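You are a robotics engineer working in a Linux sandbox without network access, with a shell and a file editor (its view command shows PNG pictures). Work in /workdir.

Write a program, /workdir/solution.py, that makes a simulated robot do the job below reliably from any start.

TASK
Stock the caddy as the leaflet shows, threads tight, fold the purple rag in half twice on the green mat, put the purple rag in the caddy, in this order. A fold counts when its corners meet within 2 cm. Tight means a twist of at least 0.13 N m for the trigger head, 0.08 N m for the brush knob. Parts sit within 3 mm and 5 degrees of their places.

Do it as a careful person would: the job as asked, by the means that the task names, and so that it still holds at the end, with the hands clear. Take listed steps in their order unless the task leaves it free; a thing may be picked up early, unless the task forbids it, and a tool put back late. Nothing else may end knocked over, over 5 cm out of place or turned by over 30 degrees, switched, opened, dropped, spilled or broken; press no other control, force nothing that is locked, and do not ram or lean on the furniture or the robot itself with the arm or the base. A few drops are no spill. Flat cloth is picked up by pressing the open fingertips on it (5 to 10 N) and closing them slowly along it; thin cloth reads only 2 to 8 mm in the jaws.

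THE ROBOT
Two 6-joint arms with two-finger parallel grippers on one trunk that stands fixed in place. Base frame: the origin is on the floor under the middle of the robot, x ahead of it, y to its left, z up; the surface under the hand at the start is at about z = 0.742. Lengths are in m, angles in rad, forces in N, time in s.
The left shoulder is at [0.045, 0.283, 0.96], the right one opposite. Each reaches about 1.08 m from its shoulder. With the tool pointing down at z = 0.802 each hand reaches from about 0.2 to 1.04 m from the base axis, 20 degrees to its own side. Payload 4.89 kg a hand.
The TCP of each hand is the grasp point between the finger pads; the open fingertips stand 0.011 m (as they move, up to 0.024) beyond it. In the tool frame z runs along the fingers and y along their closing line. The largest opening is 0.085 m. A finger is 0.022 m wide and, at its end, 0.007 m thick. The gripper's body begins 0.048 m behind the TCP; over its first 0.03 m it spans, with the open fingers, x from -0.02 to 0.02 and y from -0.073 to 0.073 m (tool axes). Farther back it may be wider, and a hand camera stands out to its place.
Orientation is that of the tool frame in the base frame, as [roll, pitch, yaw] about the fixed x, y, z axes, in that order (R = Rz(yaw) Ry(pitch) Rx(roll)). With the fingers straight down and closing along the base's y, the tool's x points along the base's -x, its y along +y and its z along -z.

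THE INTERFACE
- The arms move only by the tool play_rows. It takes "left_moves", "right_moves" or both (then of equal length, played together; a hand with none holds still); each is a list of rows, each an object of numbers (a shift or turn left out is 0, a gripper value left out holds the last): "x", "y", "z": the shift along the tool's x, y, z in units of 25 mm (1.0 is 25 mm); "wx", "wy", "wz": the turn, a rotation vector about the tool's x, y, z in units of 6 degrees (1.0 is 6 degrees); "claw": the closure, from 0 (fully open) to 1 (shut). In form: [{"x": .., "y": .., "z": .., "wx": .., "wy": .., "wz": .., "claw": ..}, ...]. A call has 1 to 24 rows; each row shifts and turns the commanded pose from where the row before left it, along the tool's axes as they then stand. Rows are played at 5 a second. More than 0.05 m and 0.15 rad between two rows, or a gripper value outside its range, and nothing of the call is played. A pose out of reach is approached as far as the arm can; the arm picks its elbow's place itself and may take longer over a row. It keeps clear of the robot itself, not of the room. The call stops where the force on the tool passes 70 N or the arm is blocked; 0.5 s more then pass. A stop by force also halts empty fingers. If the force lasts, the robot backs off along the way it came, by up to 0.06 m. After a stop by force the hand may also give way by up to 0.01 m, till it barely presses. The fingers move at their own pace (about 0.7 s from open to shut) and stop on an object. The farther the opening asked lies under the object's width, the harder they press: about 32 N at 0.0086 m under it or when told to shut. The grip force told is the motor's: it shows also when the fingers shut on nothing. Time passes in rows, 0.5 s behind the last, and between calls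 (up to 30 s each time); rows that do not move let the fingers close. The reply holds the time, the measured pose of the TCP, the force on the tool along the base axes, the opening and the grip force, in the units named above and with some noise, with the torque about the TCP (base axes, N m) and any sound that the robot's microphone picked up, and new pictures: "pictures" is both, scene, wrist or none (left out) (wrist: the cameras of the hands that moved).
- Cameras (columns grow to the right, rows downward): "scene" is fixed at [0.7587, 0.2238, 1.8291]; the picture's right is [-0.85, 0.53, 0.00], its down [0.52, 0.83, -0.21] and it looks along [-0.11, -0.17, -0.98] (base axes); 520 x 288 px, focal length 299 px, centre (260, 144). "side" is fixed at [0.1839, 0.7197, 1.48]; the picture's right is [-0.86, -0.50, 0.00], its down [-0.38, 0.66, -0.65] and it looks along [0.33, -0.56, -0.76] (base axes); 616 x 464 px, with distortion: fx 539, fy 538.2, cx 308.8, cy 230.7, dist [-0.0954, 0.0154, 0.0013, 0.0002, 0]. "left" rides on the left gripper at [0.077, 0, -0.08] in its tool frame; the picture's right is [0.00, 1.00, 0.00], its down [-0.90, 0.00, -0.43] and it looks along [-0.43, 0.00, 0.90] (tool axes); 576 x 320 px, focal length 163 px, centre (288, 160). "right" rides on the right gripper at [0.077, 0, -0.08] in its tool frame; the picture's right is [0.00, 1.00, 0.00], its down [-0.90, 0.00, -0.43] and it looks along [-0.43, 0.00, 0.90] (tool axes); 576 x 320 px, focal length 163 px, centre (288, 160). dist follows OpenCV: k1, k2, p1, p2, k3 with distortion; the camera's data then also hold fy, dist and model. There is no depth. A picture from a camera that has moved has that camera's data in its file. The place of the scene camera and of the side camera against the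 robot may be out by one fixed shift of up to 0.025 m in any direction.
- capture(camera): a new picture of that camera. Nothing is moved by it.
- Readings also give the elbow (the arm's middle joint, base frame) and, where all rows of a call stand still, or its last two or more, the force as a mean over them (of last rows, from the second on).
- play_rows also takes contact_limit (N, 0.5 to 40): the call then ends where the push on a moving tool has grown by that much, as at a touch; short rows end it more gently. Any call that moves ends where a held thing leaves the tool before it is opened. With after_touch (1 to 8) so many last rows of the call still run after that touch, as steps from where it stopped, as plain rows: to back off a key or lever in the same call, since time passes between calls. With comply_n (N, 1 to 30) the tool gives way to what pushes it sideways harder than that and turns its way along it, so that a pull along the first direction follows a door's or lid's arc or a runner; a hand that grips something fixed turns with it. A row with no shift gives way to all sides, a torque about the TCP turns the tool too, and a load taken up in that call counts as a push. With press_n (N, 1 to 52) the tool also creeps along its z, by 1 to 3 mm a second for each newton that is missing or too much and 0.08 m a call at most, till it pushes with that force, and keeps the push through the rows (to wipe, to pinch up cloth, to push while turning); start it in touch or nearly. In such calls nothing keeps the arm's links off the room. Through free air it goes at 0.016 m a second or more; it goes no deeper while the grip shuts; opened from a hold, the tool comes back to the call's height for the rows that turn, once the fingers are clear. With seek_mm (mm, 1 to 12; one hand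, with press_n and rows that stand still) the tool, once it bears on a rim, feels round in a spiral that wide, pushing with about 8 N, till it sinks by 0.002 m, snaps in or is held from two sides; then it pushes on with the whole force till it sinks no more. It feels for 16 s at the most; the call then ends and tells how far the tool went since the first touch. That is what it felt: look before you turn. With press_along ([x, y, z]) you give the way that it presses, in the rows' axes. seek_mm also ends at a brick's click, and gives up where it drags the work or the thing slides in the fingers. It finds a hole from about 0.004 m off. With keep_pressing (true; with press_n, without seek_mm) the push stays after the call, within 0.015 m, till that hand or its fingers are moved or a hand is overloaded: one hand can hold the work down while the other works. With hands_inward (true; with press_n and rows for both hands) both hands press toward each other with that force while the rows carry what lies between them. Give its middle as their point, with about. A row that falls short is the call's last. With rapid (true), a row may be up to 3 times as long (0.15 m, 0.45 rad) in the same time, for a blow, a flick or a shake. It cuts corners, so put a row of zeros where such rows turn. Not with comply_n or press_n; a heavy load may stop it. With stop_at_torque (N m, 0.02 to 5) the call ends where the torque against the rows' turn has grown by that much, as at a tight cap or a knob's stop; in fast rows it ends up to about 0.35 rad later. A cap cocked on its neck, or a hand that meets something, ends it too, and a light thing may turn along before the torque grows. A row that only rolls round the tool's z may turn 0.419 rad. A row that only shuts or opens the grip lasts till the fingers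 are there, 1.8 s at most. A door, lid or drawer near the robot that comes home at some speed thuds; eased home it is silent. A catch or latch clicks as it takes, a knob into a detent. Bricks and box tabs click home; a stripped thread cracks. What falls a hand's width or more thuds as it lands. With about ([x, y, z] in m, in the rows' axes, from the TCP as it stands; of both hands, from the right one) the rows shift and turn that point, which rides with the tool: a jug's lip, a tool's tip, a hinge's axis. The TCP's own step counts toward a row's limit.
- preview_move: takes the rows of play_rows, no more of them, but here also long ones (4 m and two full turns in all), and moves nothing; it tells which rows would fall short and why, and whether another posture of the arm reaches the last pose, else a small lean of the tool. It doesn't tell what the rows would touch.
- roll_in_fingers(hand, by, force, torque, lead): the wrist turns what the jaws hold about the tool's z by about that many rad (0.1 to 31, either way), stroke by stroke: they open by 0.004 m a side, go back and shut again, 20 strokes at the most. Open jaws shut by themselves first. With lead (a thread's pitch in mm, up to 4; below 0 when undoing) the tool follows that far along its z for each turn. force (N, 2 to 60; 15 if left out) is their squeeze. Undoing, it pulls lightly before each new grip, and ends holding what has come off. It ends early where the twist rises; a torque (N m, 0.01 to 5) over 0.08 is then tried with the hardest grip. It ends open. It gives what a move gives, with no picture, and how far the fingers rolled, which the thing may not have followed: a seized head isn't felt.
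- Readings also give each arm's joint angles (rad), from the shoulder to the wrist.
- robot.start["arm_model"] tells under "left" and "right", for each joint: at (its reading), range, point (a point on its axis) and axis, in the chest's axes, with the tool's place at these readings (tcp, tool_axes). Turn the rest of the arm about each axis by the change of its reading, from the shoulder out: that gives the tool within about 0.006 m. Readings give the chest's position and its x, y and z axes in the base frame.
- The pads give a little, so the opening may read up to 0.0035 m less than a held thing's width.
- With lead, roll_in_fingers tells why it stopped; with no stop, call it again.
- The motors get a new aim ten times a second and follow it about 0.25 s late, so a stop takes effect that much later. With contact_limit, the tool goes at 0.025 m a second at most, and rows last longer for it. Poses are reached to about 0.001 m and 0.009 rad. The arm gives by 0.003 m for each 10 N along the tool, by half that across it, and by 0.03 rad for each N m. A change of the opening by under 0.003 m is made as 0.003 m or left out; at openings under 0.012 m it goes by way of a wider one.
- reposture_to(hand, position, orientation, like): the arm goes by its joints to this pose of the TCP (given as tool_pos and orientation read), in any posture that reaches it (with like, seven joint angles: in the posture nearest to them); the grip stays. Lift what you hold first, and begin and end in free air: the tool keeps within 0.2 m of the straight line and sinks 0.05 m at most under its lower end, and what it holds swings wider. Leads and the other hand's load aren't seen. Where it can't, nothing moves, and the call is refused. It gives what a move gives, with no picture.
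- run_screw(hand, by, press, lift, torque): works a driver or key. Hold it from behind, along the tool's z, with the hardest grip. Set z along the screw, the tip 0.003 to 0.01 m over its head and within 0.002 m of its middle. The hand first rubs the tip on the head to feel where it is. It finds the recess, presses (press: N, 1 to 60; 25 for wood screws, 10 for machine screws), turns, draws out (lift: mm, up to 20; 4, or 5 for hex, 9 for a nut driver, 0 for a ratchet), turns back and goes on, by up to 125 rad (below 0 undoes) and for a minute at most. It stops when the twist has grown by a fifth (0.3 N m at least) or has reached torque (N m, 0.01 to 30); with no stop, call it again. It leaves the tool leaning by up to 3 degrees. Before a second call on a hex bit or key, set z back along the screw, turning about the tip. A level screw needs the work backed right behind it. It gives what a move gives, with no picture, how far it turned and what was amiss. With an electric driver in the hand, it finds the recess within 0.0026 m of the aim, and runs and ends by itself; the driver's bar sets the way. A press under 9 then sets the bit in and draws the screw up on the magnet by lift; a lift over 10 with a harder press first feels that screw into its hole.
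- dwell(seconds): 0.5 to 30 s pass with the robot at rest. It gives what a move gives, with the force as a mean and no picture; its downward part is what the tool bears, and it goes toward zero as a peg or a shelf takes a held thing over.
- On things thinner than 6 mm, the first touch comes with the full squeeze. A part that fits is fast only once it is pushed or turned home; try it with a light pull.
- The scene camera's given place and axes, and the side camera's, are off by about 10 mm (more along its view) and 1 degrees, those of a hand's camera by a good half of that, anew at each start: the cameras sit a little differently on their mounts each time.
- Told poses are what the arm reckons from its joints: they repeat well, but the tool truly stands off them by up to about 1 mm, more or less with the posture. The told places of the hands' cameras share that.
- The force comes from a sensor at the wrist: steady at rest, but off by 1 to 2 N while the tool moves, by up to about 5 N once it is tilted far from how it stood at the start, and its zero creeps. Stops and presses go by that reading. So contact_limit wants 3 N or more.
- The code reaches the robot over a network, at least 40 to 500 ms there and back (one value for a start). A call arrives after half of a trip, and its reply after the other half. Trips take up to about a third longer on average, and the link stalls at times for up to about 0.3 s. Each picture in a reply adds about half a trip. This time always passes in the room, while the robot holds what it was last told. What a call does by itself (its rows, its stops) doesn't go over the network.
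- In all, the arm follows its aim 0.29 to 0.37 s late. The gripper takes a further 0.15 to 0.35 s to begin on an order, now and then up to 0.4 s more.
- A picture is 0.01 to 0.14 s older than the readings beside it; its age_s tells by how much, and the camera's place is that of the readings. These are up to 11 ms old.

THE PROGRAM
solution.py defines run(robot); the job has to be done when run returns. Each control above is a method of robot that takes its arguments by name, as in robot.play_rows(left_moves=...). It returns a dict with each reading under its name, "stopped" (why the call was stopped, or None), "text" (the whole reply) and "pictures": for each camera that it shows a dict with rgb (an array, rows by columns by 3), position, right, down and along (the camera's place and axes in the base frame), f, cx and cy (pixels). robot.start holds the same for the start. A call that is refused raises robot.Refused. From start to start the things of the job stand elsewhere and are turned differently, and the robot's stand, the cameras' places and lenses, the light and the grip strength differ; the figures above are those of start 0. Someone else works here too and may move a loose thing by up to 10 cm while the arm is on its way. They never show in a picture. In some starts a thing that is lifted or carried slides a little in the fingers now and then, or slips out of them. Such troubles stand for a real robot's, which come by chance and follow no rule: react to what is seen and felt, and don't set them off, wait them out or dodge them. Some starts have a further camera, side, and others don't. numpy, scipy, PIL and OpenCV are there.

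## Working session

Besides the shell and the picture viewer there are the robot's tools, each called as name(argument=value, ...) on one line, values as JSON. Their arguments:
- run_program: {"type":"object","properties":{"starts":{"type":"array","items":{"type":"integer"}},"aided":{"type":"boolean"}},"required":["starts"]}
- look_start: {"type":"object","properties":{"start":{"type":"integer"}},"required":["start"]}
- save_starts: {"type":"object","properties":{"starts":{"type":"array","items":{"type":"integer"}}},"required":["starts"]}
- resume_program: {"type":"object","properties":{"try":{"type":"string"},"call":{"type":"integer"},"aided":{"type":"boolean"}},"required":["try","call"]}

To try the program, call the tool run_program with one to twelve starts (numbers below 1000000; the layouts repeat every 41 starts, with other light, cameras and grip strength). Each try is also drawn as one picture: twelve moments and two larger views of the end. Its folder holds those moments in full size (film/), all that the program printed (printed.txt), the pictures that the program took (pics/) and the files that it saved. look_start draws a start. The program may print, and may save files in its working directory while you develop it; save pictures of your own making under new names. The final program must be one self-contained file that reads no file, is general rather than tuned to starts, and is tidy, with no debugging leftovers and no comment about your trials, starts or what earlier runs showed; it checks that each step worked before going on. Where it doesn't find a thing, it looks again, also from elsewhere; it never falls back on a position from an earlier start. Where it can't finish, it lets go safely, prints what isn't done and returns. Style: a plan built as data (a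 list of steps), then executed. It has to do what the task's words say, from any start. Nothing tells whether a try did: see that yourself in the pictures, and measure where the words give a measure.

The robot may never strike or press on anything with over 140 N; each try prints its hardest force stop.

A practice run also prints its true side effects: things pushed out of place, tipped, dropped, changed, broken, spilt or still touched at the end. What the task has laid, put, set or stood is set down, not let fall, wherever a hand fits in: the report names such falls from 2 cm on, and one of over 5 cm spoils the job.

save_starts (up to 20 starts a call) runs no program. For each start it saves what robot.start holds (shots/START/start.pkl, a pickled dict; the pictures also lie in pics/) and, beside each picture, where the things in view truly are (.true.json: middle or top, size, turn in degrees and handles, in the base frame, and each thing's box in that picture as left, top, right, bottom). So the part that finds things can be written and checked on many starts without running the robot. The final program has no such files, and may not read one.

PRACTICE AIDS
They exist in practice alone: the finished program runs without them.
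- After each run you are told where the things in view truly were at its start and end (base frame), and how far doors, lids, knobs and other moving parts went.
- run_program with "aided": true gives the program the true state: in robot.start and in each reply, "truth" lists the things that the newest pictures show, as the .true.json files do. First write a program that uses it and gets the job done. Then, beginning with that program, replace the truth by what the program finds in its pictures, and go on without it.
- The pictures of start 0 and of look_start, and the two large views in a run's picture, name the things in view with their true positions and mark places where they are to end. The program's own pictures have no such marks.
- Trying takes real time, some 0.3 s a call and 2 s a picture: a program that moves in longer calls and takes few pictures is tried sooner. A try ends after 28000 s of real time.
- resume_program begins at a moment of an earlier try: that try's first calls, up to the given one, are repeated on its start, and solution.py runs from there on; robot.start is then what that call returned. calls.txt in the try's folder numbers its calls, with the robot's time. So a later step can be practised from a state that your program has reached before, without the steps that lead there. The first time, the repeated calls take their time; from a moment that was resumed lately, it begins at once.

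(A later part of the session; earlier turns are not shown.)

run_program(starts=[456,463,464,469,472,476,482,489,467,454,491,460], aided=false)

```text
start 456: the program ran to its end; ended at 1474 s after 552 calls; force stops 0; side effects: none; picture: runs/036_start456/film.png
truly, at the start (base frame, m): square bottle middle [0.822, -0.472, 0.806], turned 113.0 degrees; dip tube middle [0.65, 0.3, 0.814], turned -90.0 degrees; seat brush middle [0.788, -0.351, 0.765], turned 158.0 degrees; roller handle middle [0.847, 0.196, 0.818], turned -89.0 degrees; lint roll middle [0.704, -0.45, 0.78], turned 83.0 degrees; roll cover middle [0.679, -0.285, 0.78], turned 37.0 degrees; trigger head middle [0.737, 0.3, 0.783], turned 0.0 degrees; brush knob middle [0.617, -0.114, 0.755], turned 151.0 degrees; purple rag middle [0.799, -0.168, 0.761], its own corners [[0.771, -0.162, 0.744], [0.736, -0.249, 0.78], [0.765, -0.275, 0.744], [0.914, -0.141, 0.744]], 37% lying open; green mat top [0.75, -0.11, 0.742], turned 90.0 degrees; caddy top [0.646, 0.044, 0.747], turned 90.0 degrees; caddy middle [0.688, 0.044, 0.766], turned -90.0 degrees; red lead middle [0.669, -0.644, 0.743]; red plug middle [0.784, -0.621, 0.747], turned 90.0 degrees; vent cap middle [0.625, 0.455, 0.753], turned -90.0 degrees
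truly, at the end (base frame, m): square bottle middle [0.782, 0.111, 0.811], turned 88.0 degrees; dip tube middle [0.782, 0.111, 0.819], turned -84.0 degrees; seat brush middle [0.782, 0.04, 0.77], turned 89.0 degrees; roller handle middle [0.782, -0.025, 0.823], turned -110.0 degrees; lint roll middle [0.782, -0.025, 0.865], turned 135.0 degrees; roll cover middle [0.783, -0.025, 0.867], turned 46.0 degrees; trigger head middle [0.781, 0.128, 0.894], turned -87.0 degrees; brush knob middle [0.782, 0.04, 0.794], turned -121.0 degrees; purple rag middle [0.641, 0.05, 0.758], its own corners [[0.588, -0.031, 0.75], [0.58, -0.015, 0.764], [0.565, -0.012, 0.76], [0.573, -0.015, 0.755]], 27% lying open; green mat top [0.75, -0.11, 0.742], turned 90.0 degrees; caddy top [0.639, 0.044, 0.747], turned 90.0 degrees; motor cover middle [0.655, 0.635, 0.794], turned -90.0 degrees; vent cap middle [0.625, 0.455, 0.753], turned -90.0 degrees; foam filter middle [0.655, 0.545, 0.751], turned -90.0 degrees; red lead middle [0.669, -0.644, 0.743]
the job is done

start 463: the program ran to its end; ended at 1197 s after 475 calls; force stops 0; side effects: none; picture: runs/036_start463/film.png
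truly, at the start (base frame, m): square bottle middle [0.624, -0.317, 0.806], turned -144.0 degrees; dip tube middle [0.45, 0.4, 0.814], turned -90.0 degrees; seat brush middle [0.491, -0.304, 0.765], turned -26.0 degrees; roller handle middle [0.597, 0.508, 0.765], turned 176.0 degrees; lint roll middle [0.422, -0.419, 0.78], turned 152.0 degrees; roll cover middle [0.405, -0.342, 0.78], turned 80.0 degrees; trigger head middle [0.745, 0.429, 0.775], turned 118.0 degrees; brush knob middle [0.397, -0.21, 0.755], turned -130.0 degrees; purple rag middle [0.601, -0.098, 0.758], its own corners [[0.572, -0.081, 0.744], [0.509, -0.143, 0.779], [0.545, -0.205, 0.744], [0.756, -0.065, 0.744]], 42% lying open; green mat top [0.55, -0.01, 0.742], turned 90.0 degrees; caddy top [0.546, 0.22, 0.747], turned 105.0 degrees; torch middle [0.774, -0.55, 0.883], turned -90.0 degrees; red plug middle [0.584, -0.521, 0.747], turned 90.0 degrees; caddy middle [0.587, 0.231, 0.766], turned -75.0 degrees; red plug middle [0.584, -0.567, 0.747], turned 90.0 degrees; red lead middle [0.469, -0.544, 0.743]
truly, at the end (base frame, m): square bottle middle [0.667, 0.319, 0.811], turned -78.0 degrees; dip tube middle [0.668, 0.319, 0.819], turned -98.0 degrees; seat brush middle [0.685, 0.25, 0.77], turned -77.0 degrees; roller handle middle [0.701, 0.187, 0.823], turned -134.0 degrees; lint roll middle [0.7, 0.187, 0.865], turned -146.0 degrees; roll cover middle [0.7, 0.187, 0.867], turned 146.0 degrees; trigger head middle [0.663, 0.336, 0.894], turned -75.0 degrees; brush knob middle [0.685, 0.25, 0.794], turned 13.0 degrees; purple rag middle [0.535, 0.221, 0.758], its own corners [[0.469, 0.247, 0.749], [0.465, 0.268, 0.765], [0.463, 0.284, 0.759], [0.458, 0.28, 0.755]], 28% lying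 open; green mat top [0.55, -0.01, 0.742], turned 90.0 degrees; caddy top [0.545, 0.22, 0.747], turned 104.0 degrees; vent cap middle [0.425, 0.555, 0.753], turned -90.0 degrees; motor cover middle [0.455, 0.735, 0.794], turned -90.0 degrees; red lead middle [0.469, -0.544, 0.743]; foam filter middle [0.455, 0.645, 0.751], turned -90.0 degrees; blue lead middle [0.469, -0.636, 0.743]
the job is done

start 464: the program ran to its end; ended at 1283 s after 477 calls; force stops 0; side effects: none; picture: runs/036_start464/film.png
truly, at the start (base frame, m): square bottle middle [0.653, -0.154, 0.806], turned 74.0 degrees; dip tube middle [0.45, 0.45, 0.814], turned -90.0 degrees; seat brush middle [0.542, -0.276, 0.765], turned 25.0 degrees; roller handle middle [0.637, 0.2, 0.818], turned -11.0 degrees; lint roll middle [0.405, -0.098, 0.78], turned -6.0 degrees; roll cover middle [0.679, -0.339, 0.78], turned -125.0 degrees; trigger head middle [0.648, 0.312, 0.775], turned -67.0 degrees; brush knob middle [0.615, -0.275, 0.755], turned 101.0 degrees; purple rag middle [0.599, -0.018, 0.761], its own corners [[0.571, -0.012, 0.744], [0.536, -0.099, 0.78], [0.565, -0.125, 0.744], [0.714, 0.009, 0.744]], 37% lying open; green mat top [0.55, 0.04, 0.742], turned 90.0 degrees; caddy top [0.477, 0.291, 0.747], turned 6.0 degrees; caddy middle [0.481, 0.249, 0.766], turned -174.0 degrees; chair kit leaflet middle [0.9, 0.171, 0.873], turned -97.0 degrees; waste tank middle [0.66, 0.58, 0.79], turned -90.0 degrees; torch middle [0.774, -0.5, 0.883], turned -90.0 degrees; red plug middle [0.584, -0.471, 0.747], turned 90.0 degrees
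truly, at the end (base frame, m): square bottle middle [0.556, 0.157, 0.811], turned 96.0 degrees; dip tube middle [0.557, 0.157, 0.819], turned -113.0 degrees; seat brush middle [0.486, 0.15, 0.77], turned 5.0 degrees; roller handle middle [0.421, 0.143, 0.823], turned -28.0 degrees; lint roll middle [0.421, 0.143, 0.865], turned 33.0 degrees; roll cover middle [0.421, 0.142, 0.867], turned -66.0 degrees; trigger head middle [0.674, 0.223, 0.757], turned -42.0 degrees; brush knob middle [0.486, 0.15, 0.794], turned 110.0 degrees; purple rag middle [0.486, 0.295, 0.758], its own corners [[0.416, 0.355, 0.754], [0.415, 0.355, 0.761], [0.413, 0.351, 0.766], [0.401, 0.343, 0.755]], 26% lying open; green mat top [0.55, 0.04, 0.742], turned 90.0 degrees; caddy top [0.476, 0.293, 0.747], turned 6.0 degrees; vent cap middle [0.425, 0.605, 0.753], turned -90.0 degrees; blue lead middle [0.469, -0.586, 0.743]; red lead middle [0.469, -0.494, 0.743]; foam filter middle [0.455, 0.695, 0.751], turned -90.0 degrees; yellow lead middle [0.469, -0.678, 0.743]
screw on the trigger head: no hand can get at the trigger head
screw on the trigger head: no hand can get at the trigger head
screw on the trigger head: no hand can get at the trigger head
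screw on the trigger head: no hand can get at the trigger head
put the rag in the caddy: the rag doesn't lie folded in the caddy
not done: screw on the trigger head

start 469: the program ran to its end; ended at 1242 s after 430 calls; force stops 0; side effects: none; picture: runs/036_start469/film.png
truly, at the start (base frame, m): square bottle middle [0.437, 0.043, 0.806], turned 91.0 degrees; dip tube middle [0.45, 0.45, 0.814], turned -90.0 degrees; seat brush middle [0.654, -0.283, 0.765], turned 85.0 degrees; roller handle middle [0.805, 0.21, 0.795], turned -54.0 degrees; lint roll middle [0.408, -0.257, 0.78], turned 75.0 degrees; roll cover middle [0.618, -0.21, 0.78], turned -117.0 degrees; trigger head middle [0.515, 0.467, 0.783], turned -178.0 degrees; brush knob middle [0.537, -0.287, 0.755], turned -29.0 degrees; purple rag middle [0.599, -0.018, 0.761], its own corners [[0.571, -0.012, 0.744], [0.536, -0.099, 0.78], [0.565, -0.125, 0.744], [0.714, 0.009, 0.744]], 37% lying open; green mat top [0.55, 0.04, 0.742], turned 90.0 degrees; caddy top [0.559, 0.277, 0.747], turned -66.0 degrees; waste tank middle [0.66, 0.58, 0.79], turned -90.0 degrees; brush nozzle middle [0.645, 0.665, 0.791], turned 0.0 degrees; tank lid middle [0.535, 0.58, 0.756], turned -90.0 degrees; caddy middle [0.521, 0.26, 0.766], turned 114.0 degrees; float middle [0.54, 0.665, 0.751], turned -90.0 degrees
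truly, at the end (base frame, m): square bottle middle [0.457, 0.16, 0.811], turned 112.0 degrees; dip tube middle [0.456, 0.161, 0.819], turned -89.0 degrees; seat brush middle [0.429, 0.226, 0.77], turned -68.0 degrees; roller handle middle [0.403, 0.285, 0.823], turned 9.0 degrees; lint roll middle [0.403, 0.286, 0.865], turned 133.0 degrees; roll cover middle [0.403, 0.286, 0.867], turned -51.0 degrees; trigger head middle [0.464, 0.145, 0.894], turned 116.0 degrees; brush knob middle [0.429, 0.226, 0.794], turned -47.0 degrees; purple rag middle [0.564, 0.281, 0.759], its own corners [[0.483, 0.287, 0.749], [0.493, 0.314, 0.77], [0.477, 0.33, 0.768], [0.483, 0.33, 0.756]], 27% lying open; green mat top [0.55, 0.04, 0.742], turned 90.0 degrees; caddy top [0.562, 0.278, 0.747], turned -67.0 degrees; vent cap middle [0.425, 0.605, 0.753], turned -90.0 degrees; blue lead middle [0.469, -0.586, 0.743]; red lead middle [0.469, -0.494, 0.743]; foam filter middle [0.455, 0.695, 0.751], turned -90.0 degrees; yellow lead middle [0.469, -0.678, 0.743]
truly, parts that move: light switch rocker turns from -7 (shut) to 7 (open) degrees: 7 at the start, 7 to 7 on the way, 7 at the end
the job is done

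start 472: the program ran to its end; ended at 1929 s after 687 calls; force stops 0; side effects: none; picture: runs/036_start472/film.png
truly, at the start (base frame, m): square bottle middle [0.797, -0.307, 0.806], turned 60.0 degrees; dip tube middle [0.6, 0.35, 0.814], turned -90.0 degrees; seat brush middle [0.648, -0.002, 0.765], turned -82.0 degrees; roller handle middle [0.784, 0.423, 0.811], turned -68.0 degrees; lint roll middle [0.571, -0.213, 0.78], turned -100.0 degrees; roll cover middle [0.721, -0.263, 0.78], turned 172.0 degrees; trigger head middle [0.632, 0.423, 0.757], turned 65.0 degrees; brush knob middle [0.559, -0.403, 0.755], turned -60.0 degrees; purple rag middle [0.749, -0.118, 0.761], its own corners [[0.721, -0.112, 0.744], [0.686, -0.199, 0.78], [0.715, -0.225, 0.744], [0.864, -0.091, 0.744]], 37% lying open; green mat top [0.7, -0.06, 0.742], turned 90.0 degrees; caddy top [0.725, 0.187, 0.747], turned 83.0 degrees; caddy middle [0.767, 0.182, 0.766], turned -97.0 degrees; red lead middle [0.619, -0.594, 0.743]; vent cap middle [0.575, 0.505, 0.753], turned -90.0 degrees; red plug middle [0.734, -0.571, 0.747], turned 90.0 degrees
truly, at the end (base frame, m): square bottle middle [0.872, 0.234, 0.811], turned -9.0 degrees; dip tube middle [0.871, 0.234, 0.819], turned -12.0 degrees; seat brush middle [0.862, 0.163, 0.77], turned 81.0 degrees; roller handle middle [0.853, 0.099, 0.823], turned -177.0 degrees; lint roll middle [0.854, 0.099, 0.865], turned -81.0 degrees; roll cover middle [0.854, 0.099, 0.867], turned -178.0 degrees; trigger head middle [0.874, 0.251, 0.894], turned -98.0 degrees; brush knob middle [0.862, 0.163, 0.794], turned 67.0 degrees; purple rag middle [0.718, 0.192, 0.759], its own corners [[0.663, 0.272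, 0.753], [0.661, 0.273, 0.76], [0.659, 0.261, 0.766], [0.657, 0.258, 0.749]], 25% lying open; green mat top [0.7, -0.06, 0.742], turned 90.0 degrees; caddy top [0.721, 0.188, 0.747], turned 82.0 degrees; vent cap middle [0.575, 0.505, 0.753], turned -90.0 degrees; foam filter middle [0.605, 0.595, 0.751], turned -90.0 degrees; red lead middle [0.619, -0.594, 0.743]; blue lead middle [0.619, -0.686, 0.743]; float middle [0.69, 0.565, 0.751], turned -90.0 degrees
put the rag in the caddy: the rag doesn't lie folded in the caddy
put the rag in the caddy: the rag no longer lies folded
fold the rag the second time: the rag no longer lies ready
fold the rag the first time: the rag no longer lies ready
spread the rag on the mat: the rag doesn't lie flat
the job is done

start 476: the program ran to its end; ended at 1543 s after 560 calls; force stops 0; side effects: none; picture: runs/036_start476/film.png
truly, at the start (base frame, m): square bottle middle [0.787, -0.279, 0.806], turned 59.0 degrees; dip tube middle [0.6, 0.4, 0.814], turned -90.0 degrees; seat brush middle [0.587, -0.287, 0.765], turned -66.0 degrees; roller handle middle [0.954, 0.126, 0.796], turned 161.0 degrees; lint roll middle [0.547, -0.153, 0.78], turned -103.0 degrees; roll cover middle [0.635, -0.149, 0.78], turned -95.0 degrees; trigger head middle [0.673, 0.462, 0.755], turned 114.0 degrees; brush knob middle [0.622, -0.384, 0.755], turned 5.0 degrees; purple rag middle [0.761, -0.089, 0.758], its own corners [[0.727, -0.084, 0.744], [0.708, -0.19, 0.759], [0.748, -0.208, 0.744], [0.86, -0.049, 0.744]], 42% lying open; green mat top [0.7, -0.01, 0.742], turned 90.0 degrees; caddy top [0.706, 0.247, 0.747], turned 13.0 degrees; caddy middle [0.716, 0.206, 0.766], turned -167.0 degrees; tank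 lid middle [0.685, 0.53, 0.756], turned -90.0 degrees; vent cap middle [0.575, 0.555, 0.753], turned -90.0 degrees; waste tank middle [0.81, 0.53, 0.79], turned -90.0 degrees; float middle [0.69, 0.615, 0.751], turned -90.0 degrees
truly, at the end (base frame, m): square bottle middle [0.801, 0.124, 0.811], turned 101.0 degrees; dip tube middle [0.801, 0.124, 0.819], turned -88.0 degrees; seat brush middle [0.732, 0.109, 0.77], turned -169.0 degrees; roller handle middle [0.668, 0.095, 0.823], turned 165.0 degrees; lint roll middle [0.668, 0.095, 0.865], turned -82.0 degrees; roll cover middle [0.668, 0.094, 0.867], turned -65.0 degrees; trigger head middle [0.818, 0.128, 0.894], turned -166.0 degrees; brush knob middle [0.732, 0.109, 0.794], turned 21.0 degrees; purple rag middle [0.706, 0.251, 0.759], its own corners [[0.646, 0.277, 0.749], [0.643, 0.303, 0.767], [0.633, 0.315, 0.762], [0.629, 0.307, 0.749]], 26% lying open; green mat top [0.7, -0.01, 0.742], turned 90.0 degrees; caddy top [0.706, 0.25, 0.747], turned 12.0 degrees; vent cap middle [0.575, 0.555, 0.753], turned -90.0 degrees; motor cover middle [0.605, 0.735, 0.794], turned -90.0 degrees; foam filter middle [0.605, 0.645, 0.751], turned -90.0 degrees; red lead middle [0.619, -0.544, 0.743]; blue lead middle [0.619, -0.636, 0.743]
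truly, parts that move: light switch rocker turns from -7 (shut) to 7 (open) degrees: 7 at the start, 7 to 7 on the way, 7 at the end
fold the rag the first time: the hands can't get at the rag's edge
the job is done

start 482: the program ran to its end; ended at 1910 s after 622 calls; force stops 0; side effects: ck rag is still touched; picture: runs/036_start482/film.png
truly, at the start (base frame, m): square bottle middle [0.552, -0.414, 0.806], turned -94.0 degrees; dip tube middle [0.55, 0.35, 0.814], turned -90.0 degrees; seat brush middle [0.683, -0.268, 0.765], turned -84.0 degrees; roller handle middle [0.832, 0.148, 0.818], turned 24.0 degrees; lint roll middle [0.535, -0.158, 0.78], turned -117.0 degrees; roll cover middle [0.758, -0.342, 0.78], turned 172.0 degrees; trigger head middle [0.848, 0.25, 0.775], turned 38.0 degrees; brush knob middle [0.583, -0.249, 0.755], turned 30.0 degrees; purple rag middle [0.68, -0.094, 0.758], its own corners [[0.645, -0.077, 0.744], [0.601, -0.159, 0.782], [0.651, -0.208, 0.744], [0.827, -0.026, 0.747]], 42% lying open; green mat top [0.65, -0.06, 0.742], turned 90.0 degrees; caddy top [0.593, 0.185, 0.747], turned 90.0 degrees; caddy middle [0.635, 0.185, 0.766], turned -90.0 degrees; torch middle [0.874, -0.6, 0.883], turned -90.0 degrees; red plug middle [0.684, -0.571, 0.747], turned 90.0 degrees; red plug middle [0.684, -0.617, 0.747], turned 90.0 degrees; red lead middle [0.569, -0.594, 0.743]
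truly, at the end (base frame, m): square bottle middle [0.737, 0.25, 0.811], turned -92.0 degrees; dip tube middle [0.737, 0.25, 0.819], turned -95.0 degrees; seat brush middle [0.683, -0.268, 0.765], turned -84.0 degrees; roller handle middle [0.832, 0.148, 0.818], turned 24.0 degrees; lint roll middle [0.535, -0.158, 0.78], turned -117.0 degrees; roll cover middle [0.799, -0.343, 0.78], turned 171.0 degrees; trigger head middle [0.736, 0.268, 0.894], turned -89.0 degrees; brush knob middle [0.633, -0.249, 0.755], turned 136.0 degrees; purple rag middle [0.473, -0.2, 0.749], its own corners [[0.512, -0.074, 0.752], [0.478, -0.167, 0.744], [0.548, -0.196, 0.744], [0.443, -0.222, 0.77]], 29% lying open; green mat top [0.65, -0.06, 0.742], turned 90.0 degrees; caddy top [0.593, 0.185, 0.747], turned 90.0 degrees; caddy middle [0.635, 0.185, 0.766], turned -90.0 degrees; red lead middle [0.569, -0.594, 0.743]; red plug middle [0.684, -0.571, 0.747], turned 90.0 degrees; red plug middle [0.684, -0.617, 0.747], turned 90.0 degrees
screw on the trigger head: the trigger head isn't at its place
screw on the trigger head: the trigger head is not to be found
screw on the trigger head: the trigger head is not to be found
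screw on the trigger head: the trigger head is not to be found
spread the rag on the mat: the rag doesn't lie flat
spread the rag on the mat: the rag doesn't lie flat
spread the rag on the mat: the rag slipped from the right hand
oves, **options)["stopped"]
              ~~~~~~~~~^^^^^^^^^^^^^^^^^^^^^^^^^^^^^^^^^
  File "solution.py", line 2489, in logged
    if time.time()-D.t0>CAP or D.calls>2500: raise RuntimeError('dev cap')
                                             ^^^^^^^^^^^^^^^^^^^^^^^^^^^^^
RuntimeError: dev cap

start 489: the program ran to its end; ended at 2024 s after 759 calls; force stops 0; side effects: none; picture: runs/036_start489/film.png
truly, at the start (base frame, m): square bottle middle [0.715, -0.426, 0.806], turned -53.0 degrees; dip tube middle [0.5, 0.35, 0.814], turned -90.0 degrees; seat brush middle [0.479, -0.184, 0.765], turned 20.0 degrees; roller handle middle [0.767, 0.379, 0.818], turned 129.0 degrees; lint roll middle [0.485, -0.096, 0.78], turned -147.0 degrees; roll cover middle [0.541, -0.445, 0.78], turned 160.0 degrees; trigger head middle [0.575, 0.435, 0.761], turned -13.0 degrees; purple rag middle [0.662, -0.156, 0.759], its own corners [[0.632, -0.144, 0.744], [0.57, -0.206, 0.777], [0.631, -0.275, 0.744], [0.791, -0.125, 0.744]], 41% lying open; green mat top [0.6, -0.06, 0.742], turned 90.0 degrees; caddy top [0.549, 0.118, 0.747], turned 115.0 degrees; caddy middle [0.587, 0.136, 0.766], turned -65.0 degrees; torch middle [0.824, -0.6, 0.883], turned -90.0 degrees; red plug middle [0.634, -0.571, 0.747], turned 90.0 degrees; red plug middle [0.634, -0.617, 0.747], turned 90.0 degrees; radio middle [0.824, -0.69, 0.89], turned -90.0 degrees; chair kit leaflet middle [0.96, -0.019, 0.873], turned -92.0 degrees
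truly, at the end (base frame, m): square bottle middle [0.641, 0.237, 0.811], turned 115.0 degrees; dip tube middle [0.64, 0.237, 0.819], turned -175.0 degrees; seat brush middle [0.671, 0.172, 0.77], turned 114.0 degrees; roller handle middle [0.699, 0.114, 0.823], turned 96.0 degrees; lint roll middle [0.699, 0.114, 0.865], turned -119.0 degrees; roll cover middle [0.7, 0.115, 0.867], turned -127.0 degrees; trigger head middle [0.632, 0.252, 0.894], turned -60.0 degrees; brush knob middle [0.671, 0.172, 0.794], turned 109.0 degrees; purple rag middle [0.547, 0.118, 0.759], its own corners [[0.461, 0.136, 0.749], [0.456, 0.139, 0.764], [0.455, 0.144, 0.759], [0.458, 0.153, 0.753]], 26% lying open; green mat top [0.6, -0.06, 0.742], turned 90.0 degrees; caddy top [0.54, 0.115, 0.747], turned 116.0 degrees; motor cover middle [0.505, 0.685, 0.794], turned -90.0 degrees; vent cap middle [0.475, 0.505, 0.753], turned -90.0 degrees; foam filter middle [0.505, 0.595, 0.751], turned -90.0 degrees; red lead middle [0.519, -0.594, 0.743]; blue lead middle [0.519, -0.686, 0.743]
put in the bottle: the bottle doesn't go into its place
screw on the brush knob: the brush knob is not to be found
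spread the rag on the mat: the rag doesn't lie flat
the job is done

start 467: the program ran to its end; ended at 1341 s after 525 calls; force stops 0; side effects: none; picture: runs/036_start467/film.png
truly, at the start (base frame, m): square bottle middle [0.628, -0.122, 0.806], turned -9.0 degrees; dip tube middle [0.65, 0.35, 0.814], turned -90.0 degrees; seat brush middle [0.604, -0.201, 0.765], turned -106.0 degrees; roller handle middle [0.945, 0.038, 0.818], turned 55.0 degrees; lint roll middle [0.814, -0.346, 0.78], turned -13.0 degrees; roll cover middle [0.655, -0.286, 0.78], turned 77.0 degrees; trigger head middle [0.941, 0.275, 0.775], turned 122.0 degrees; brush knob middle [0.863, -0.411, 0.755], turned -161.0 degrees; purple rag middle [0.807, -0.129, 0.758], its own corners [[0.774, -0.117, 0.744], [0.744, -0.207, 0.782], [0.772, -0.243, 0.744], [0.927, -0.079, 0.744]], 41% lying open; green mat top [0.75, -0.06, 0.742], turned 90.0 degrees; caddy top [0.693, 0.185, 0.747], turned 90.0 degrees; caddy middle [0.735, 0.185, 0.766], turned -90.0 degrees; vent cap middle [0.625, 0.505, 0.753], turned -90.0 degrees; tank lid middle [0.735, 0.48, 0.756], turned -90.0 degrees; waste tank middle [0.86, 0.48, 0.79], turned -90.0 degrees
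truly, at the end (base frame, m): square bottle middle [0.835, 0.251, 0.811], turned -2.0 degrees; dip tube middle [0.836, 0.251, 0.819], turned -91.0 degrees; seat brush middle [0.835, 0.18, 0.77], turned 89.0 degrees; roller handle middle [0.835, 0.115, 0.823], turned 62.0 degrees; lint roll middle [0.834, 0.114, 0.865], turned 17.0 degrees; roll cover middle [0.835, 0.114, 0.867], turned 91.0 degrees; trigger head middle [0.835, 0.268, 0.894], turned -89.0 degrees; brush knob middle [0.835, 0.18, 0.794], turned 180.0 degrees; purple rag middle [0.694, 0.182, 0.761], its own corners [[0.623, 0.236, 0.75], [0.645, 0.235, 0.802], [0.652, 0.25, 0.754], [0.622, 0.238, 0.772]], 23% lying open; green mat top [0.75, -0.06, 0.742], turned 90.0 degrees; caddy top [0.692, 0.185, 0.747], turned 90.0 degrees; vent cap middle [0.625, 0.505, 0.753], turned -90.0 degrees; motor cover middle [0.655, 0.685, 0.794], turned -90.0 degrees; foam filter middle [0.655, 0.595, 0.751], turned -90.0 degrees; red lead middle [0.669, -0.594, 0.743]
fold the rag the first time: the right hand didn't get hold of the rag
the job is done

start 454: the program ran to its end; ended at 2156 s after 812 calls; force stops 2, the hardest at 70 N; side effects: ck knob is still touched; ck rag is still touched; picture: runs/036_start454/film.png
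truly, at the start (base frame, m): square bottle middle [0.507, -0.337, 0.806], turned -158.0 degrees; dip tube middle [0.5, 0.4, 0.814], turned -90.0 degrees; seat brush middle [0.54, -0.206, 0.765], turned -76.0 degrees; roller handle middle [0.789, 0.399, 0.818], turned 35.0 degrees; lint roll middle [0.571, -0.467, 0.78], turned 121.0 degrees; roll cover middle [0.77, -0.209, 0.78], turned -109.0 degrees; trigger head middle [0.734, 0.195, 0.775], turned -10.0 degrees; brush knob middle [0.429, -0.392, 0.755], turned 47.0 degrees; purple rag middle [0.649, -0.068, 0.761], its own corners [[0.621, -0.062, 0.744], [0.586, -0.149, 0.78], [0.615, -0.175, 0.744], [0.764, -0.041, 0.744]], 37% lying open; green mat top [0.6, -0.01, 0.742], turned 90.0 degrees; caddy top [0.567, 0.17, 0.747], turned 176.0 degrees; caddy middle [0.57, 0.212, 0.766], turned -4.0 degrees; chair kit leaflet middle [0.962, 0.047, 0.873], turned -86.0 degrees; waste tank middle [0.71, 0.53, 0.79], turned -90.0 degrees; red plug middle [0.634, -0.521, 0.747], turned 90.0 degrees; red lead middle [0.519, -0.544, 0.743]
truly, at the end (base frame, m): square bottle middle [0.515, 0.312, 0.811], turned -96.0 degrees; dip tube middle [0.514, 0.312, 0.819], turned -19.0 degrees; seat brush middle [0.563, -0.241, 0.765], turned -69.0 degrees; roller handle middle [0.789, 0.399, 0.818], turned 35.0 degrees; lint roll middle [0.571, -0.467, 0.78], turned 121.0 degrees; roll cover middle [0.771, -0.209, 0.78], turned -111.0 degrees; trigger head middle [0.497, 0.313, 0.894], turned -3.0 degrees; brush knob middle [0.733, -0.421, 0.755], turned 61.0 degrees; purple rag middle [0.626, -0.265, 0.753], its own corners [[0.702, -0.168, 0.782], [0.703, -0.417, 0.768], [0.459, -0.362, 0.744], [0.516, -0.13, 0.744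]], 79% lying open; green mat top [0.6, -0.01, 0.742], turned 90.0 degrees; caddy top [0.571, 0.165, 0.747], turned 176.0 degrees; red plug middle [0.634, -0.521, 0.747], turned 90.0 degrees; red plug middle [0.634, -0.567, 0.747], turned 90.0 degrees; torch middle [0.824, -0.55, 0.883], turned -90.0 degrees; blue plug middle [0.634, -0.613, 0.747], turned 90.0 degrees; red lead middle [0.519, -0.544, 0.743]
put in the bottle: the bottle doesn't go into its place
put in the brush: the brush slipped from the left hand
put in the brush: the brush doesn't come within reach of its place
put in the brush: the brush slipped from the left hand
put in the brush: the brush doesn't come within reach of its place
fold the rag the first time: the hands can't get at the rag's edge
spread the rag on the mat: the rag doesn't lie flat
spread the rag on the mat: the rag doesn't lie flat
spread the rag on the mat: a hand was stopped with the rag (stopped in row 23 (right hand): the force on the tool passed its limit at 70 N (the readings are from after the stop); the commanded pose is now the measured one)
spread the rag on the mat: a hand was stopped with the rag (stopped in row 24 (right hand): the force on the tool passed its limit at 70 N (the readings are from after the stop); the commanded pose is now the measured one)
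oves, **options)["stopped"]
              ~~~~~~~~~^^^^^^^^^^^^^^^^^^^^^^^^^^^^^^^^^
  File "solution.py", line 2489, in logged
    if time.time()-D.t0>CAP or D.calls>2500: raise RuntimeError('dev cap')
                                             ^^^^^^^^^^^^^^^^^^^^^^^^^^^^^
RuntimeError: dev cap

start 491: the program ran to its end; ended at 1358 s after 632 calls; force stops 0; side effects: none; picture: runs/036_start491/film.png
truly, at the start (base frame, m): square bottle middle [0.657, -0.216, 0.806], turned 112.0 degrees; dip tube middle [0.5, 0.5, 0.814], turned -90.0 degrees; seat brush middle [0.563, -0.113, 0.765], turned 144.0 degrees; roller handle middle [0.695, 0.573, 0.811], turned 149.0 degrees; lint roll middle [0.515, -0.023, 0.78], turned 4.0 degrees; roll cover middle [0.737, -0.15, 0.78], turned 57.0 degrees; trigger head middle [0.799, 0.384, 0.775], turned -60.0 degrees; brush knob middle [0.739, -0.304, 0.755], turned -65.0 degrees; purple rag middle [0.649, 0.032, 0.761], its own corners [[0.621, 0.038, 0.744], [0.586, -0.049, 0.78], [0.615, -0.075, 0.744], [0.764, 0.059, 0.744]], 37% lying open; green mat top [0.6, 0.09, 0.742], turned 90.0 degrees; caddy top [0.543, 0.335, 0.747], turned 90.0 degrees; caddy middle [0.585, 0.335, 0.766], turned -90.0 degrees; tank lid middle [0.585, 0.63, 0.756], turned -90.0 degrees; waste tank middle [0.71, 0.63, 0.79], turned -90.0 degrees; vent cap middle [0.475, 0.655, 0.753], turned -90.0 degrees; brush nozzle middle [0.695, 0.715, 0.791], turned 0.0 degrees
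truly, at the end (base frame, m): square bottle middle [0.684, 0.4, 0.811], turned 179.0 degrees; dip tube middle [0.683, 0.4, 0.819], turned -118.0 degrees; seat brush middle [0.683, 0.33, 0.77], turned -92.0 degrees; roller handle middle [0.682, 0.265, 0.823], turned 60.0 degrees; lint roll middle [0.682, 0.265, 0.865], turned 18.0 degrees; roll cover middle [0.683, 0.265, 0.867], turned 80.0 degrees; trigger head middle [0.684, 0.418, 0.894], turned -91.0 degrees; brush knob middle [0.683, 0.33, 0.794], turned -10.0 degrees; purple rag middle [0.546, 0.333, 0.758], its own corners [[0.449, 0.375, 0.75], [0.493, 0.402, 0.764], [0.483, 0.409, 0.756], [0.491, 0.409, 0.75]], 29% lying open; green mat top [0.6, 0.09, 0.742], turned 90.0 degrees; caddy top [0.54, 0.336, 0.747], turned 89.0 degrees; vent cap middle [0.475, 0.655, 0.753], turned -90.0 degrees; blue lead middle [0.519, -0.536, 0.743]; yellow lead middle [0.519, -0.628, 0.743]; red lead middle [0.519, -0.444, 0.743]; foam filter middle [0.505, 0.745, 0.751], turned -90.0 degrees
the job is done

start 460: the program ran to its end; ended at 1319 s after 552 calls; force stops 0; side effects: none; picture: runs/036_start460/film.png
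truly, at the start (base frame, m): square bottle middle [0.633, -0.297, 0.806], turned 172.0 degrees; dip tube middle [0.65, 0.4, 0.814], turned -90.0 degrees; seat brush middle [0.652, -0.402, 0.765], turned -174.0 degrees; roller handle middle [0.711, 0.379, 0.826], turned -97.0 degrees; lint roll middle [0.869, -0.193, 0.78], turned -129.0 degrees; roll cover middle [0.716, -0.182, 0.78], turned -91.0 degrees; trigger head middle [0.915, 0.354, 0.775], turned -93.0 degrees; brush knob middle [0.83, -0.341, 0.755], turned 11.0 degrees; purple rag middle [0.773, -0.035, 0.76], its own corners [[0.745, -0.017, 0.744], [0.699, -0.1, 0.776], [0.722, -0.143, 0.744], [0.894, -0.044, 0.744]], 37% lying open; green mat top [0.75, -0.01, 0.742], turned 90.0 degrees; caddy top [0.693, 0.235, 0.747], turned 90.0 degrees; red lead middle [0.669, -0.544, 0.743]; red plug middle [0.784, -0.521, 0.747], turned 90.0 degrees; red plug middle [0.784, -0.567, 0.747], turned 90.0 degrees; blue lead middle [0.669, -0.636, 0.743]; blue plug middle [0.784, -0.613, 0.747], turned 90.0 degrees
truly, at the end (base frame, m): square bottle middle [0.837, 0.299, 0.811], turned 178.0 degrees; dip tube middle [0.837, 0.299, 0.819], turned -106.0 degrees; seat brush middle [0.836, 0.228, 0.77], turned -91.0 degrees; roller handle middle [0.836, 0.163, 0.823], turned -116.0 degrees; lint roll middle [0.836, 0.163, 0.865], turned -136.0 degrees; roll cover middle [0.837, 0.162, 0.867], turned -65.0 degrees; trigger head middle [0.836, 0.317, 0.894], turned -87.0 degrees; brush knob middle [0.836, 0.228, 0.794], turned 32.0 degrees; purple rag middle [0.7, 0.232, 0.757], its own corners [[0.63, 0.291, 0.749], [0.637, 0.29, 0.766], [0.631, 0.305, 0.765], [0.63, 0.302, 0.757]], 26% lying open; green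 mat top [0.75, -0.01, 0.742], turned 90.0 degrees; caddy top [0.694, 0.234, 0.747], turned 90.0 degrees; vent cap middle [0.625, 0.555, 0.753], turned -90.0 degrees; motor cover middle [0.655, 0.735, 0.794], turned -90.0 degrees; foam filter middle [0.655, 0.645, 0.751], turned -90.0 degrees; red lead middle [0.669, -0.544, 0.743]; blue lead middle [0.669, -0.636, 0.743]
truly, parts that move: light switch rocker turns from -7 (shut) to 7 (open) degrees: 7 at the start, 7 to 7 on the way, 7 at the end
the job is done
```

```bash
cd /workdir; for s in 456 463 469 476 491 467 460 489 464 472; do echo "== $s"; awk '/===== fold the rag the first/{p=1} p' runs/036_start$s/dev.txt | grep -E "measures|stow|fold \[|pinch|TROUBLE|END" | tail -14 | cut -c1-150; done
```

```text
== 456
1283 #482 v87     measures [301. 301. 280. 279.] [292. 276.] 0.978
1283 #482 v87 fold [-0.885 -0.465  0.   ] left tw180 lean6 c0.4 at [ 0.825 -0.123] right tw0 lean4 c0.0 at [ 0.944 -0.348]
1301 #486 v87   pinch left w 4.4 dz 3.0 [-1.3  1.2  6.6]
1313 #488 v87   pinch right w 4.8 dz 3.3 [-2.4 -2.   6.6]
1328 #497 v91     measures [153. 150. 281. 283.] [151. 280.] 0.965
1330 #500 v93     measures [154. 151. 282. 284.] [151. 280.] 0.957
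1330 #500 v93 fold [-0.448  0.894  0.   ] right tw0 lean7 c0.0 at [ 0.738 -0.452]
1353 #505 v93   pinch right w 8.9 dz 2.9 [-0.2 -2.3  6.6]
1368 #513 v96     measures [145. 140. 153. 152.] [144. 152.] 0.952
1401 #528 v102     measures [145. 140. 152. 152.] [144. 152.] 0.951
1401 #528 v102 stow right tw0 lean11 c0.0 at [ 0.722 -0.23 ] right tw0 lean12 c0.0 at [ 0.631 -0.036]
1420 #533 v102   pinch right w 13.3 dz 3.6 [2.4 1.5 8.3]
1450 #545 v106     measures [141. 160. 166. 164.] [142. 142.] 0.977
1474 #552 v107 END real 2359 cpu 218
== 463
1036 #405 v87     measures [298. 296. 267. 280.] [292. 276.] 0.985
1036 #405 v87 fold [-0.998 -0.062  0.   ] left tw0 lean4 c0.0 at [ 0.7  -0.03] right tw0 lean4 c0.3 at [ 0.714 -0.272]
1049 #409 v87   pinch left w 4.0 dz 3.3 [-1.2  0.7  6.8]
1056 #411 v87   pinch right w 3.6 dz 4.9 [ 0.6  3.2 10.1]
1070 #420 v91     measures [150. 150. 279. 279.] [149. 273.] 0.976
1072 #423 v93     measures [148. 150. 279. 281.] [149. 273.] 0.981
1072 #423 v93 fold [-0.026  1.     0.   ] right tw0 lean7 c0.0 at [ 0.485 -0.281]
1088 #428 v93   pinch right w 9.2 dz 3.0 [-1.1 -1.7  6.4]
1102 #436 v96     measures [142. 138. 154. 148.] [143. 149.] 0.984
1134 #451 v102     measures [144. 140. 152. 150.] [143. 149.] 0.979
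1134 #451 v102 stow left tw0 lean11 c0.0 at [ 0.561 -0.073] left tw0 lean12 c0.0 at [0.462 0.211]
1151 #456 v102   pinch left w 12.4 dz 3.6 [ 2.6  2.6 10.8]
1178 #468 v106     measures [162. 164. 140. 164.] [142. 142.] 0.983
1197 #475 v107 END real 1911 cpu 190
== 469
1046 #360 v79     measures [300. 295. 273. 279.] [292. 276.] 0.989
1046 #360 v79 fold [-0.999 -0.046  0.   ] left tw0 lean4 c0.0 at [ 0.7   -0.027] right tw0 lean4 c0.0 at [ 0.71  -0.276]
1062 #364 v79   pinch left w 3.5 dz 1.9 [-2.1  0.7  7.1]
1074 #366 v79   pinch right w 4.6 dz 2.3 [-2.6  0.3  7.1]
1090 #375 v83     measures [153. 153. 279. 281.] [149. 276.] 0.985
1093 #378 v85     measures [152. 154. 279. 279.] [149. 276.] 0.984
1093 #378 v85 fold [-0.046  0.999  0.   ] right tw0 lean7 c0.0 at [ 0.477 -0.288]
1116 #383 v85   pinch right w 8.8 dz 3.9 [-0.7 -1.2  8.4]
1132 #391 v88     measures [142. 139. 153. 152.] [142. 153.] 0.976
1169 #406 v94     measures [143. 137. 154. 152.] [142. 153.] 0.978
1169 #406 v94 stow left tw0 lean11 c0.0 at [ 0.552 -0.079] left tw0 lean12 c0.0 at [0.482 0.256]
1188 #411 v94   pinch left w 10.5 dz 2.5 [ 3.8  0.4 10.2]
1220 #423 v98     measures [165. 163. 150. 168.] [142. 142.] 0.947
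1241 #430 v99 END real 1910 cpu 184
== 476
1365 #490 v106     measures [297. 298. 278. 279.] [292. 276.] 0.99
1365 #490 v106 fold [-1.     0.031  0.   ] left tw0 lean4 c0.0 at [ 0.805 -0.085] right tw0 lean4 c0.0 at [ 0.789 -0.338]
1384 #494 v106   pinch left w 7.1 dz 2.9 [-1.5  1.3  7. ]
1396 #496 v106   pinch right w 6.5 dz 2.1 [-2.1 -0.3  7.6]
1411 #505 v110     measures [151. 151. 279. 280.] [149. 279.] 0.995
1413 #508 v112     measures [151. 151. 279. 280.] [149. 279.] 0.99
1413 #508 v112 fold [ 0.024  1.    -0.   ] right tw0 lean7 c0.0 at [ 0.57  -0.331]
1429 #513 v112   pinch right w 8.4 dz 5.0 [ 0.2 -2.6  8.1]
1443 #521 v115     measures [140. 142. 156. 148.] [143. 151.] 0.979
1477 #536 v121     measures [142. 144. 154. 146.] [143. 151.] 0.977
1477 #536 v121 stow left tw0 lean11 c0.0 at [ 0.658 -0.127] left tw0 lean12 c0.0 at [0.626 0.244]
1494 #541 v121   pinch left w 12.1 dz 2.7 [ 6.3 -0.8  8.1]
1523 #553 v125     measures [164. 159. 141. 162.] [142. 142.] 0.944
1543 #560 v126 END real 2593 cpu 262
== 491
1190 #562 v85     measures [298. 284. 274. 274.] [292. 276.] 0.98
1190 #562 v85 fold [-1.     0.003  0.   ] left tw0 lean4 c0.0 at [0.754 0.062] right tw0 lean4 c0.0 at [ 0.755 -0.188]
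1203 #566 v85   pinch left w 3.4 dz 4.1 [-1.8  1.2  6.7]
1214 #568 v85   pinch right w 4.6 dz 3.1 [-1.7 -0.7  7. ]
1229 #577 v89     measures [148. 148. 274. 278.] [146. 274.] 0.99
1231 #580 v91     measures [146. 150. 278. 276.] [146. 274.] 0.982
1231 #580 v91 fold [ 0.003  1.    -0.   ] right tw0 lean7 c0.0 at [ 0.532 -0.183]
1247 #585 v91   pinch right w 8.7 dz 4.9 [-0.9 -4.3  7.2]
1260 #593 v94     measures [142. 138. 150. 148.] [142. 148.] 0.973
1293 #608 v100     measures [143. 138. 152. 150.] [142. 148.] 0.963
1293 #608 v100 stow left tw0 lean11 c0.0 at [0.61  0.019] left tw0 lean12 c0.0 at [0.46  0.348]
1311 #613 v100   pinch left w 8.0 dz 6.6 [ 0.2  1.5 11.4]
1338 #625 v104     measures [160. 168. 144. 162.] [142. 142.] 1.033
1358 #632 v105 END real 2125 cpu 193
== 467
1164 #455 v92     measures [282. 278. 278. 278.] [276. 292.] 1.003
1164 #455 v92 fold [-1.    -0.012  0.   ] left tw180 lean6 c0.4 at [ 0.852 -0.013] right tw0 lean4 c0.0 at [ 0.859 -0.266]
1185 #459 v92   pinch left w 4.3 dz 5.7 [-3.8 -0.2  7.4]
1196 #461 v92   pinch right w 4.3 dz 3.1 [-3.   0.2  7.3]
1210 #470 v96     measures [135. 136. 280. 279.] [140. 278.] 0.97
1212 #473 v98     measures [136. 134. 280. 279.] [140. 278.] 0.967
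1212 #473 v98 fold [-0.089  0.996  0.   ] right tw0 lean7 c0.0 at [ 0.666 -0.272]
1228 #478 v98   pinch right w 8.4 dz 4.9 [ 0.7 -2.4  7. ]
1242 #486 v101     measures [136. 138. 136. 138.] [143. 135.] 0.966
1274 #501 v107     measures [134. 137. 139. 137.] [143. 135.] 0.982
1274 #501 v107 stow left tw0 lean11 c0.0 at [ 0.717 -0.062] left tw0 lean12 c0.0 at [0.615 0.191]
1293 #506 v107   pinch left w 13.9 dz 3.5 [4.5 0.8 9.2]
1320 #518 v111     measures [156. 148. 148. 164.] [142. 142.] 0.94
1341 #525 v112 END real 2195 cpu 201
== 460
1144 #482 v94     measures [297. 301. 276. 278.] [292. 276.] 0.981
1144 #482 v94 fold [-0.998  0.063  0.   ] left tw0 lean4 c0.0 at [ 0.837 -0.005] right tw0 lean4 c0.0 at [ 0.825 -0.257]
1163 #486 v94   pinch left w 6.4 dz 2.2 [ 0.  -0.7  7. ]
1175 #488 v94   pinch right w 6.1 dz 3.7 [-0.8  1.7  7.6]
1190 #497 v98     measures [149. 150. 276. 280.] [150. 277.] 0.984
1191 #500 v100     measures [150. 150. 277. 281.] [150. 277.] 0.976
1191 #500 v100 fold [ 0.082  0.997 -0.   ] right tw0 lean7 c0.0 at [ 0.593 -0.24 ]
1207 #505 v100   pinch right w 8.3 dz 5.9 [-1.6 -3.4  8.5]
1220 #513 v103     measures [143. 138. 149. 151.] [142. 150.] 0.963
1254 #528 v109     measures [143. 138. 148. 151.] [142. 150.] 0.963
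1254 #528 v109 stow left tw0 lean11 c0.0 at [ 0.689 -0.043] left tw0 lean12 c0.0 at [0.612 0.242]
1271 #533 v109   pinch left w 9.9 dz 2.7 [7.6 0.2 7.5]
1298 #545 v113     measures [156. 158. 142. 154.] [142. 142.] 0.96
1318 #552 v114 END real 2099 cpu 207
== 489
1836 #689 v182     measures [296. 298. 278. 278.] [292. 276.] 1.002
1836 #689 v182 fold [-1.     0.019  0.   ] left tw0 lean4 c0.0 at [ 0.756 -0.134] right tw0 lean4 c0.0 at [ 0.756 -0.388]
1856 #693 v182   pinch left w 7.7 dz 3.7 [-0.2 -2.1  7.1]
1867 #695 v182   pinch right w 6.4 dz 3.6 [0.7 1.5 7.9]
1882 #704 v186     measures [148. 145. 286. 281.] [149. 278.] 0.989
1884 #707 v188     measures [148. 147. 287. 280.] [149. 278.] 0.981
1884 #707 v188 fold [ 0.065  0.998 -0.   ] right tw0 lean7 c0.0 at [ 0.533 -0.369]
1906 #712 v188   pinch right w 7.7 dz 2.9 [-0.7 -2.2  6.4]
1920 #720 v191     measures [139. 141. 148. 153.] [145. 147.] 0.969
1955 #735 v197     measures [139. 140. 148. 153.] [145. 147.] 0.971
1955 #735 v197 stow right tw0 lean11 c0.0 at [ 0.626 -0.164] right tw0 lean12 c0.0 at [0.46  0.088]
1974 #740 v197   pinch right w 10.4 dz 6.0 [ 1.2 -3.6 11. ]
2002 #752 v201     measures [159. 166. 150. 152.] [142. 142.] 0.949
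2024 #759 v202 END real 3087 cpu 291
== 464
1115 #404 v125   pinch left w 4.4 dz 3.1 [-1.3  0.2  7.4]
1127 #406 v125   pinch right w 6.4 dz 3.0 [2.1 1.  7.5]
1141 #415 v129     measures [150. 150. 278. 280.] [149. 278.] 0.991
1143 #418 v131     measures [150. 150. 278. 278.] [149. 278.] 1.001
1143 #418 v131 fold [-0.001  1.     0.   ] right tw0 lean7 c0.0 at [ 0.483 -0.288]
1159 #423 v131   pinch right w 8.0 dz 5.7 [ 0.  -2.5  8.7]
1173 #431 v134     measures [140. 140. 154. 152.] [142. 150.] 0.978
1205 #446 v140     measures [140. 138. 154. 152.] [142. 150.] 0.973
1205 #446 v140 stow right tw0 lean11 c0.0 at [ 0.565 -0.084] right tw0 lean12 c0.0 at [0.394 0.295]
1223 #451 v140   pinch right w 11.6 dz 4.0 [ 3.1 -0.1  8.7]
1251 #463 v144     measures [167. 170. 148. 147.] [142. 142.] 0.949
1251 #463 v144 TROUBLE the rag doesn't lie folded in the caddy
1275 #475 v150     measures [166. 169. 149. 147.] [142. 142.] 0.955
1283 #477 v150 END real 2052 cpu 243
== 472
1748 #617 v158     measures [298. 298. 276. 278.] [292. 276.] 0.996
1748 #617 v158 fold [-1.    -0.017  0.   ] left tw0 lean6 c0.3 at [ 0.803 -0.095] right tw0 lean4 c0.0 at [ 0.81  -0.346]
1763 #621 v158   pinch left w 6.3 dz 3.9 [-1.2 -1.7  8.1]
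1775 #623 v158   pinch right w 4.8 dz 3.1 [-1.4 -0.6  6.4]
1791 #632 v162     measures [148. 148. 282. 280.] [149. 277.] 0.991
1793 #635 v164     measures [148. 150. 282. 280.] [149. 277.] 0.982
1793 #635 v164 fold [ 0.011  1.    -0.   ] right tw0 lean6 c0.0 at [ 0.589 -0.342]
1812 #640 v164   pinch right w 6.9 dz 4.0 [3.6 2.4 7.1]
1826 #648 v167     measures [144. 140. 146. 150.] [144. 149.] 0.98
1862 #663 v173     measures [142. 138. 148. 152.] [144. 149.] 0.987
1862 #663 v173 stow left tw0 lean12 c0.3 at [ 0.669 -0.143] left tw0 lean12 c0.0 at [0.639 0.208]
1880 #668 v173   pinch left w 9.6 dz 6.9 [3.5 0.2 8.7]
1908 #680 v177     measures [156. 164. 147. 156.] [142. 142.] 0.967
1929 #687 v178 END real 3241 cpu 290
```

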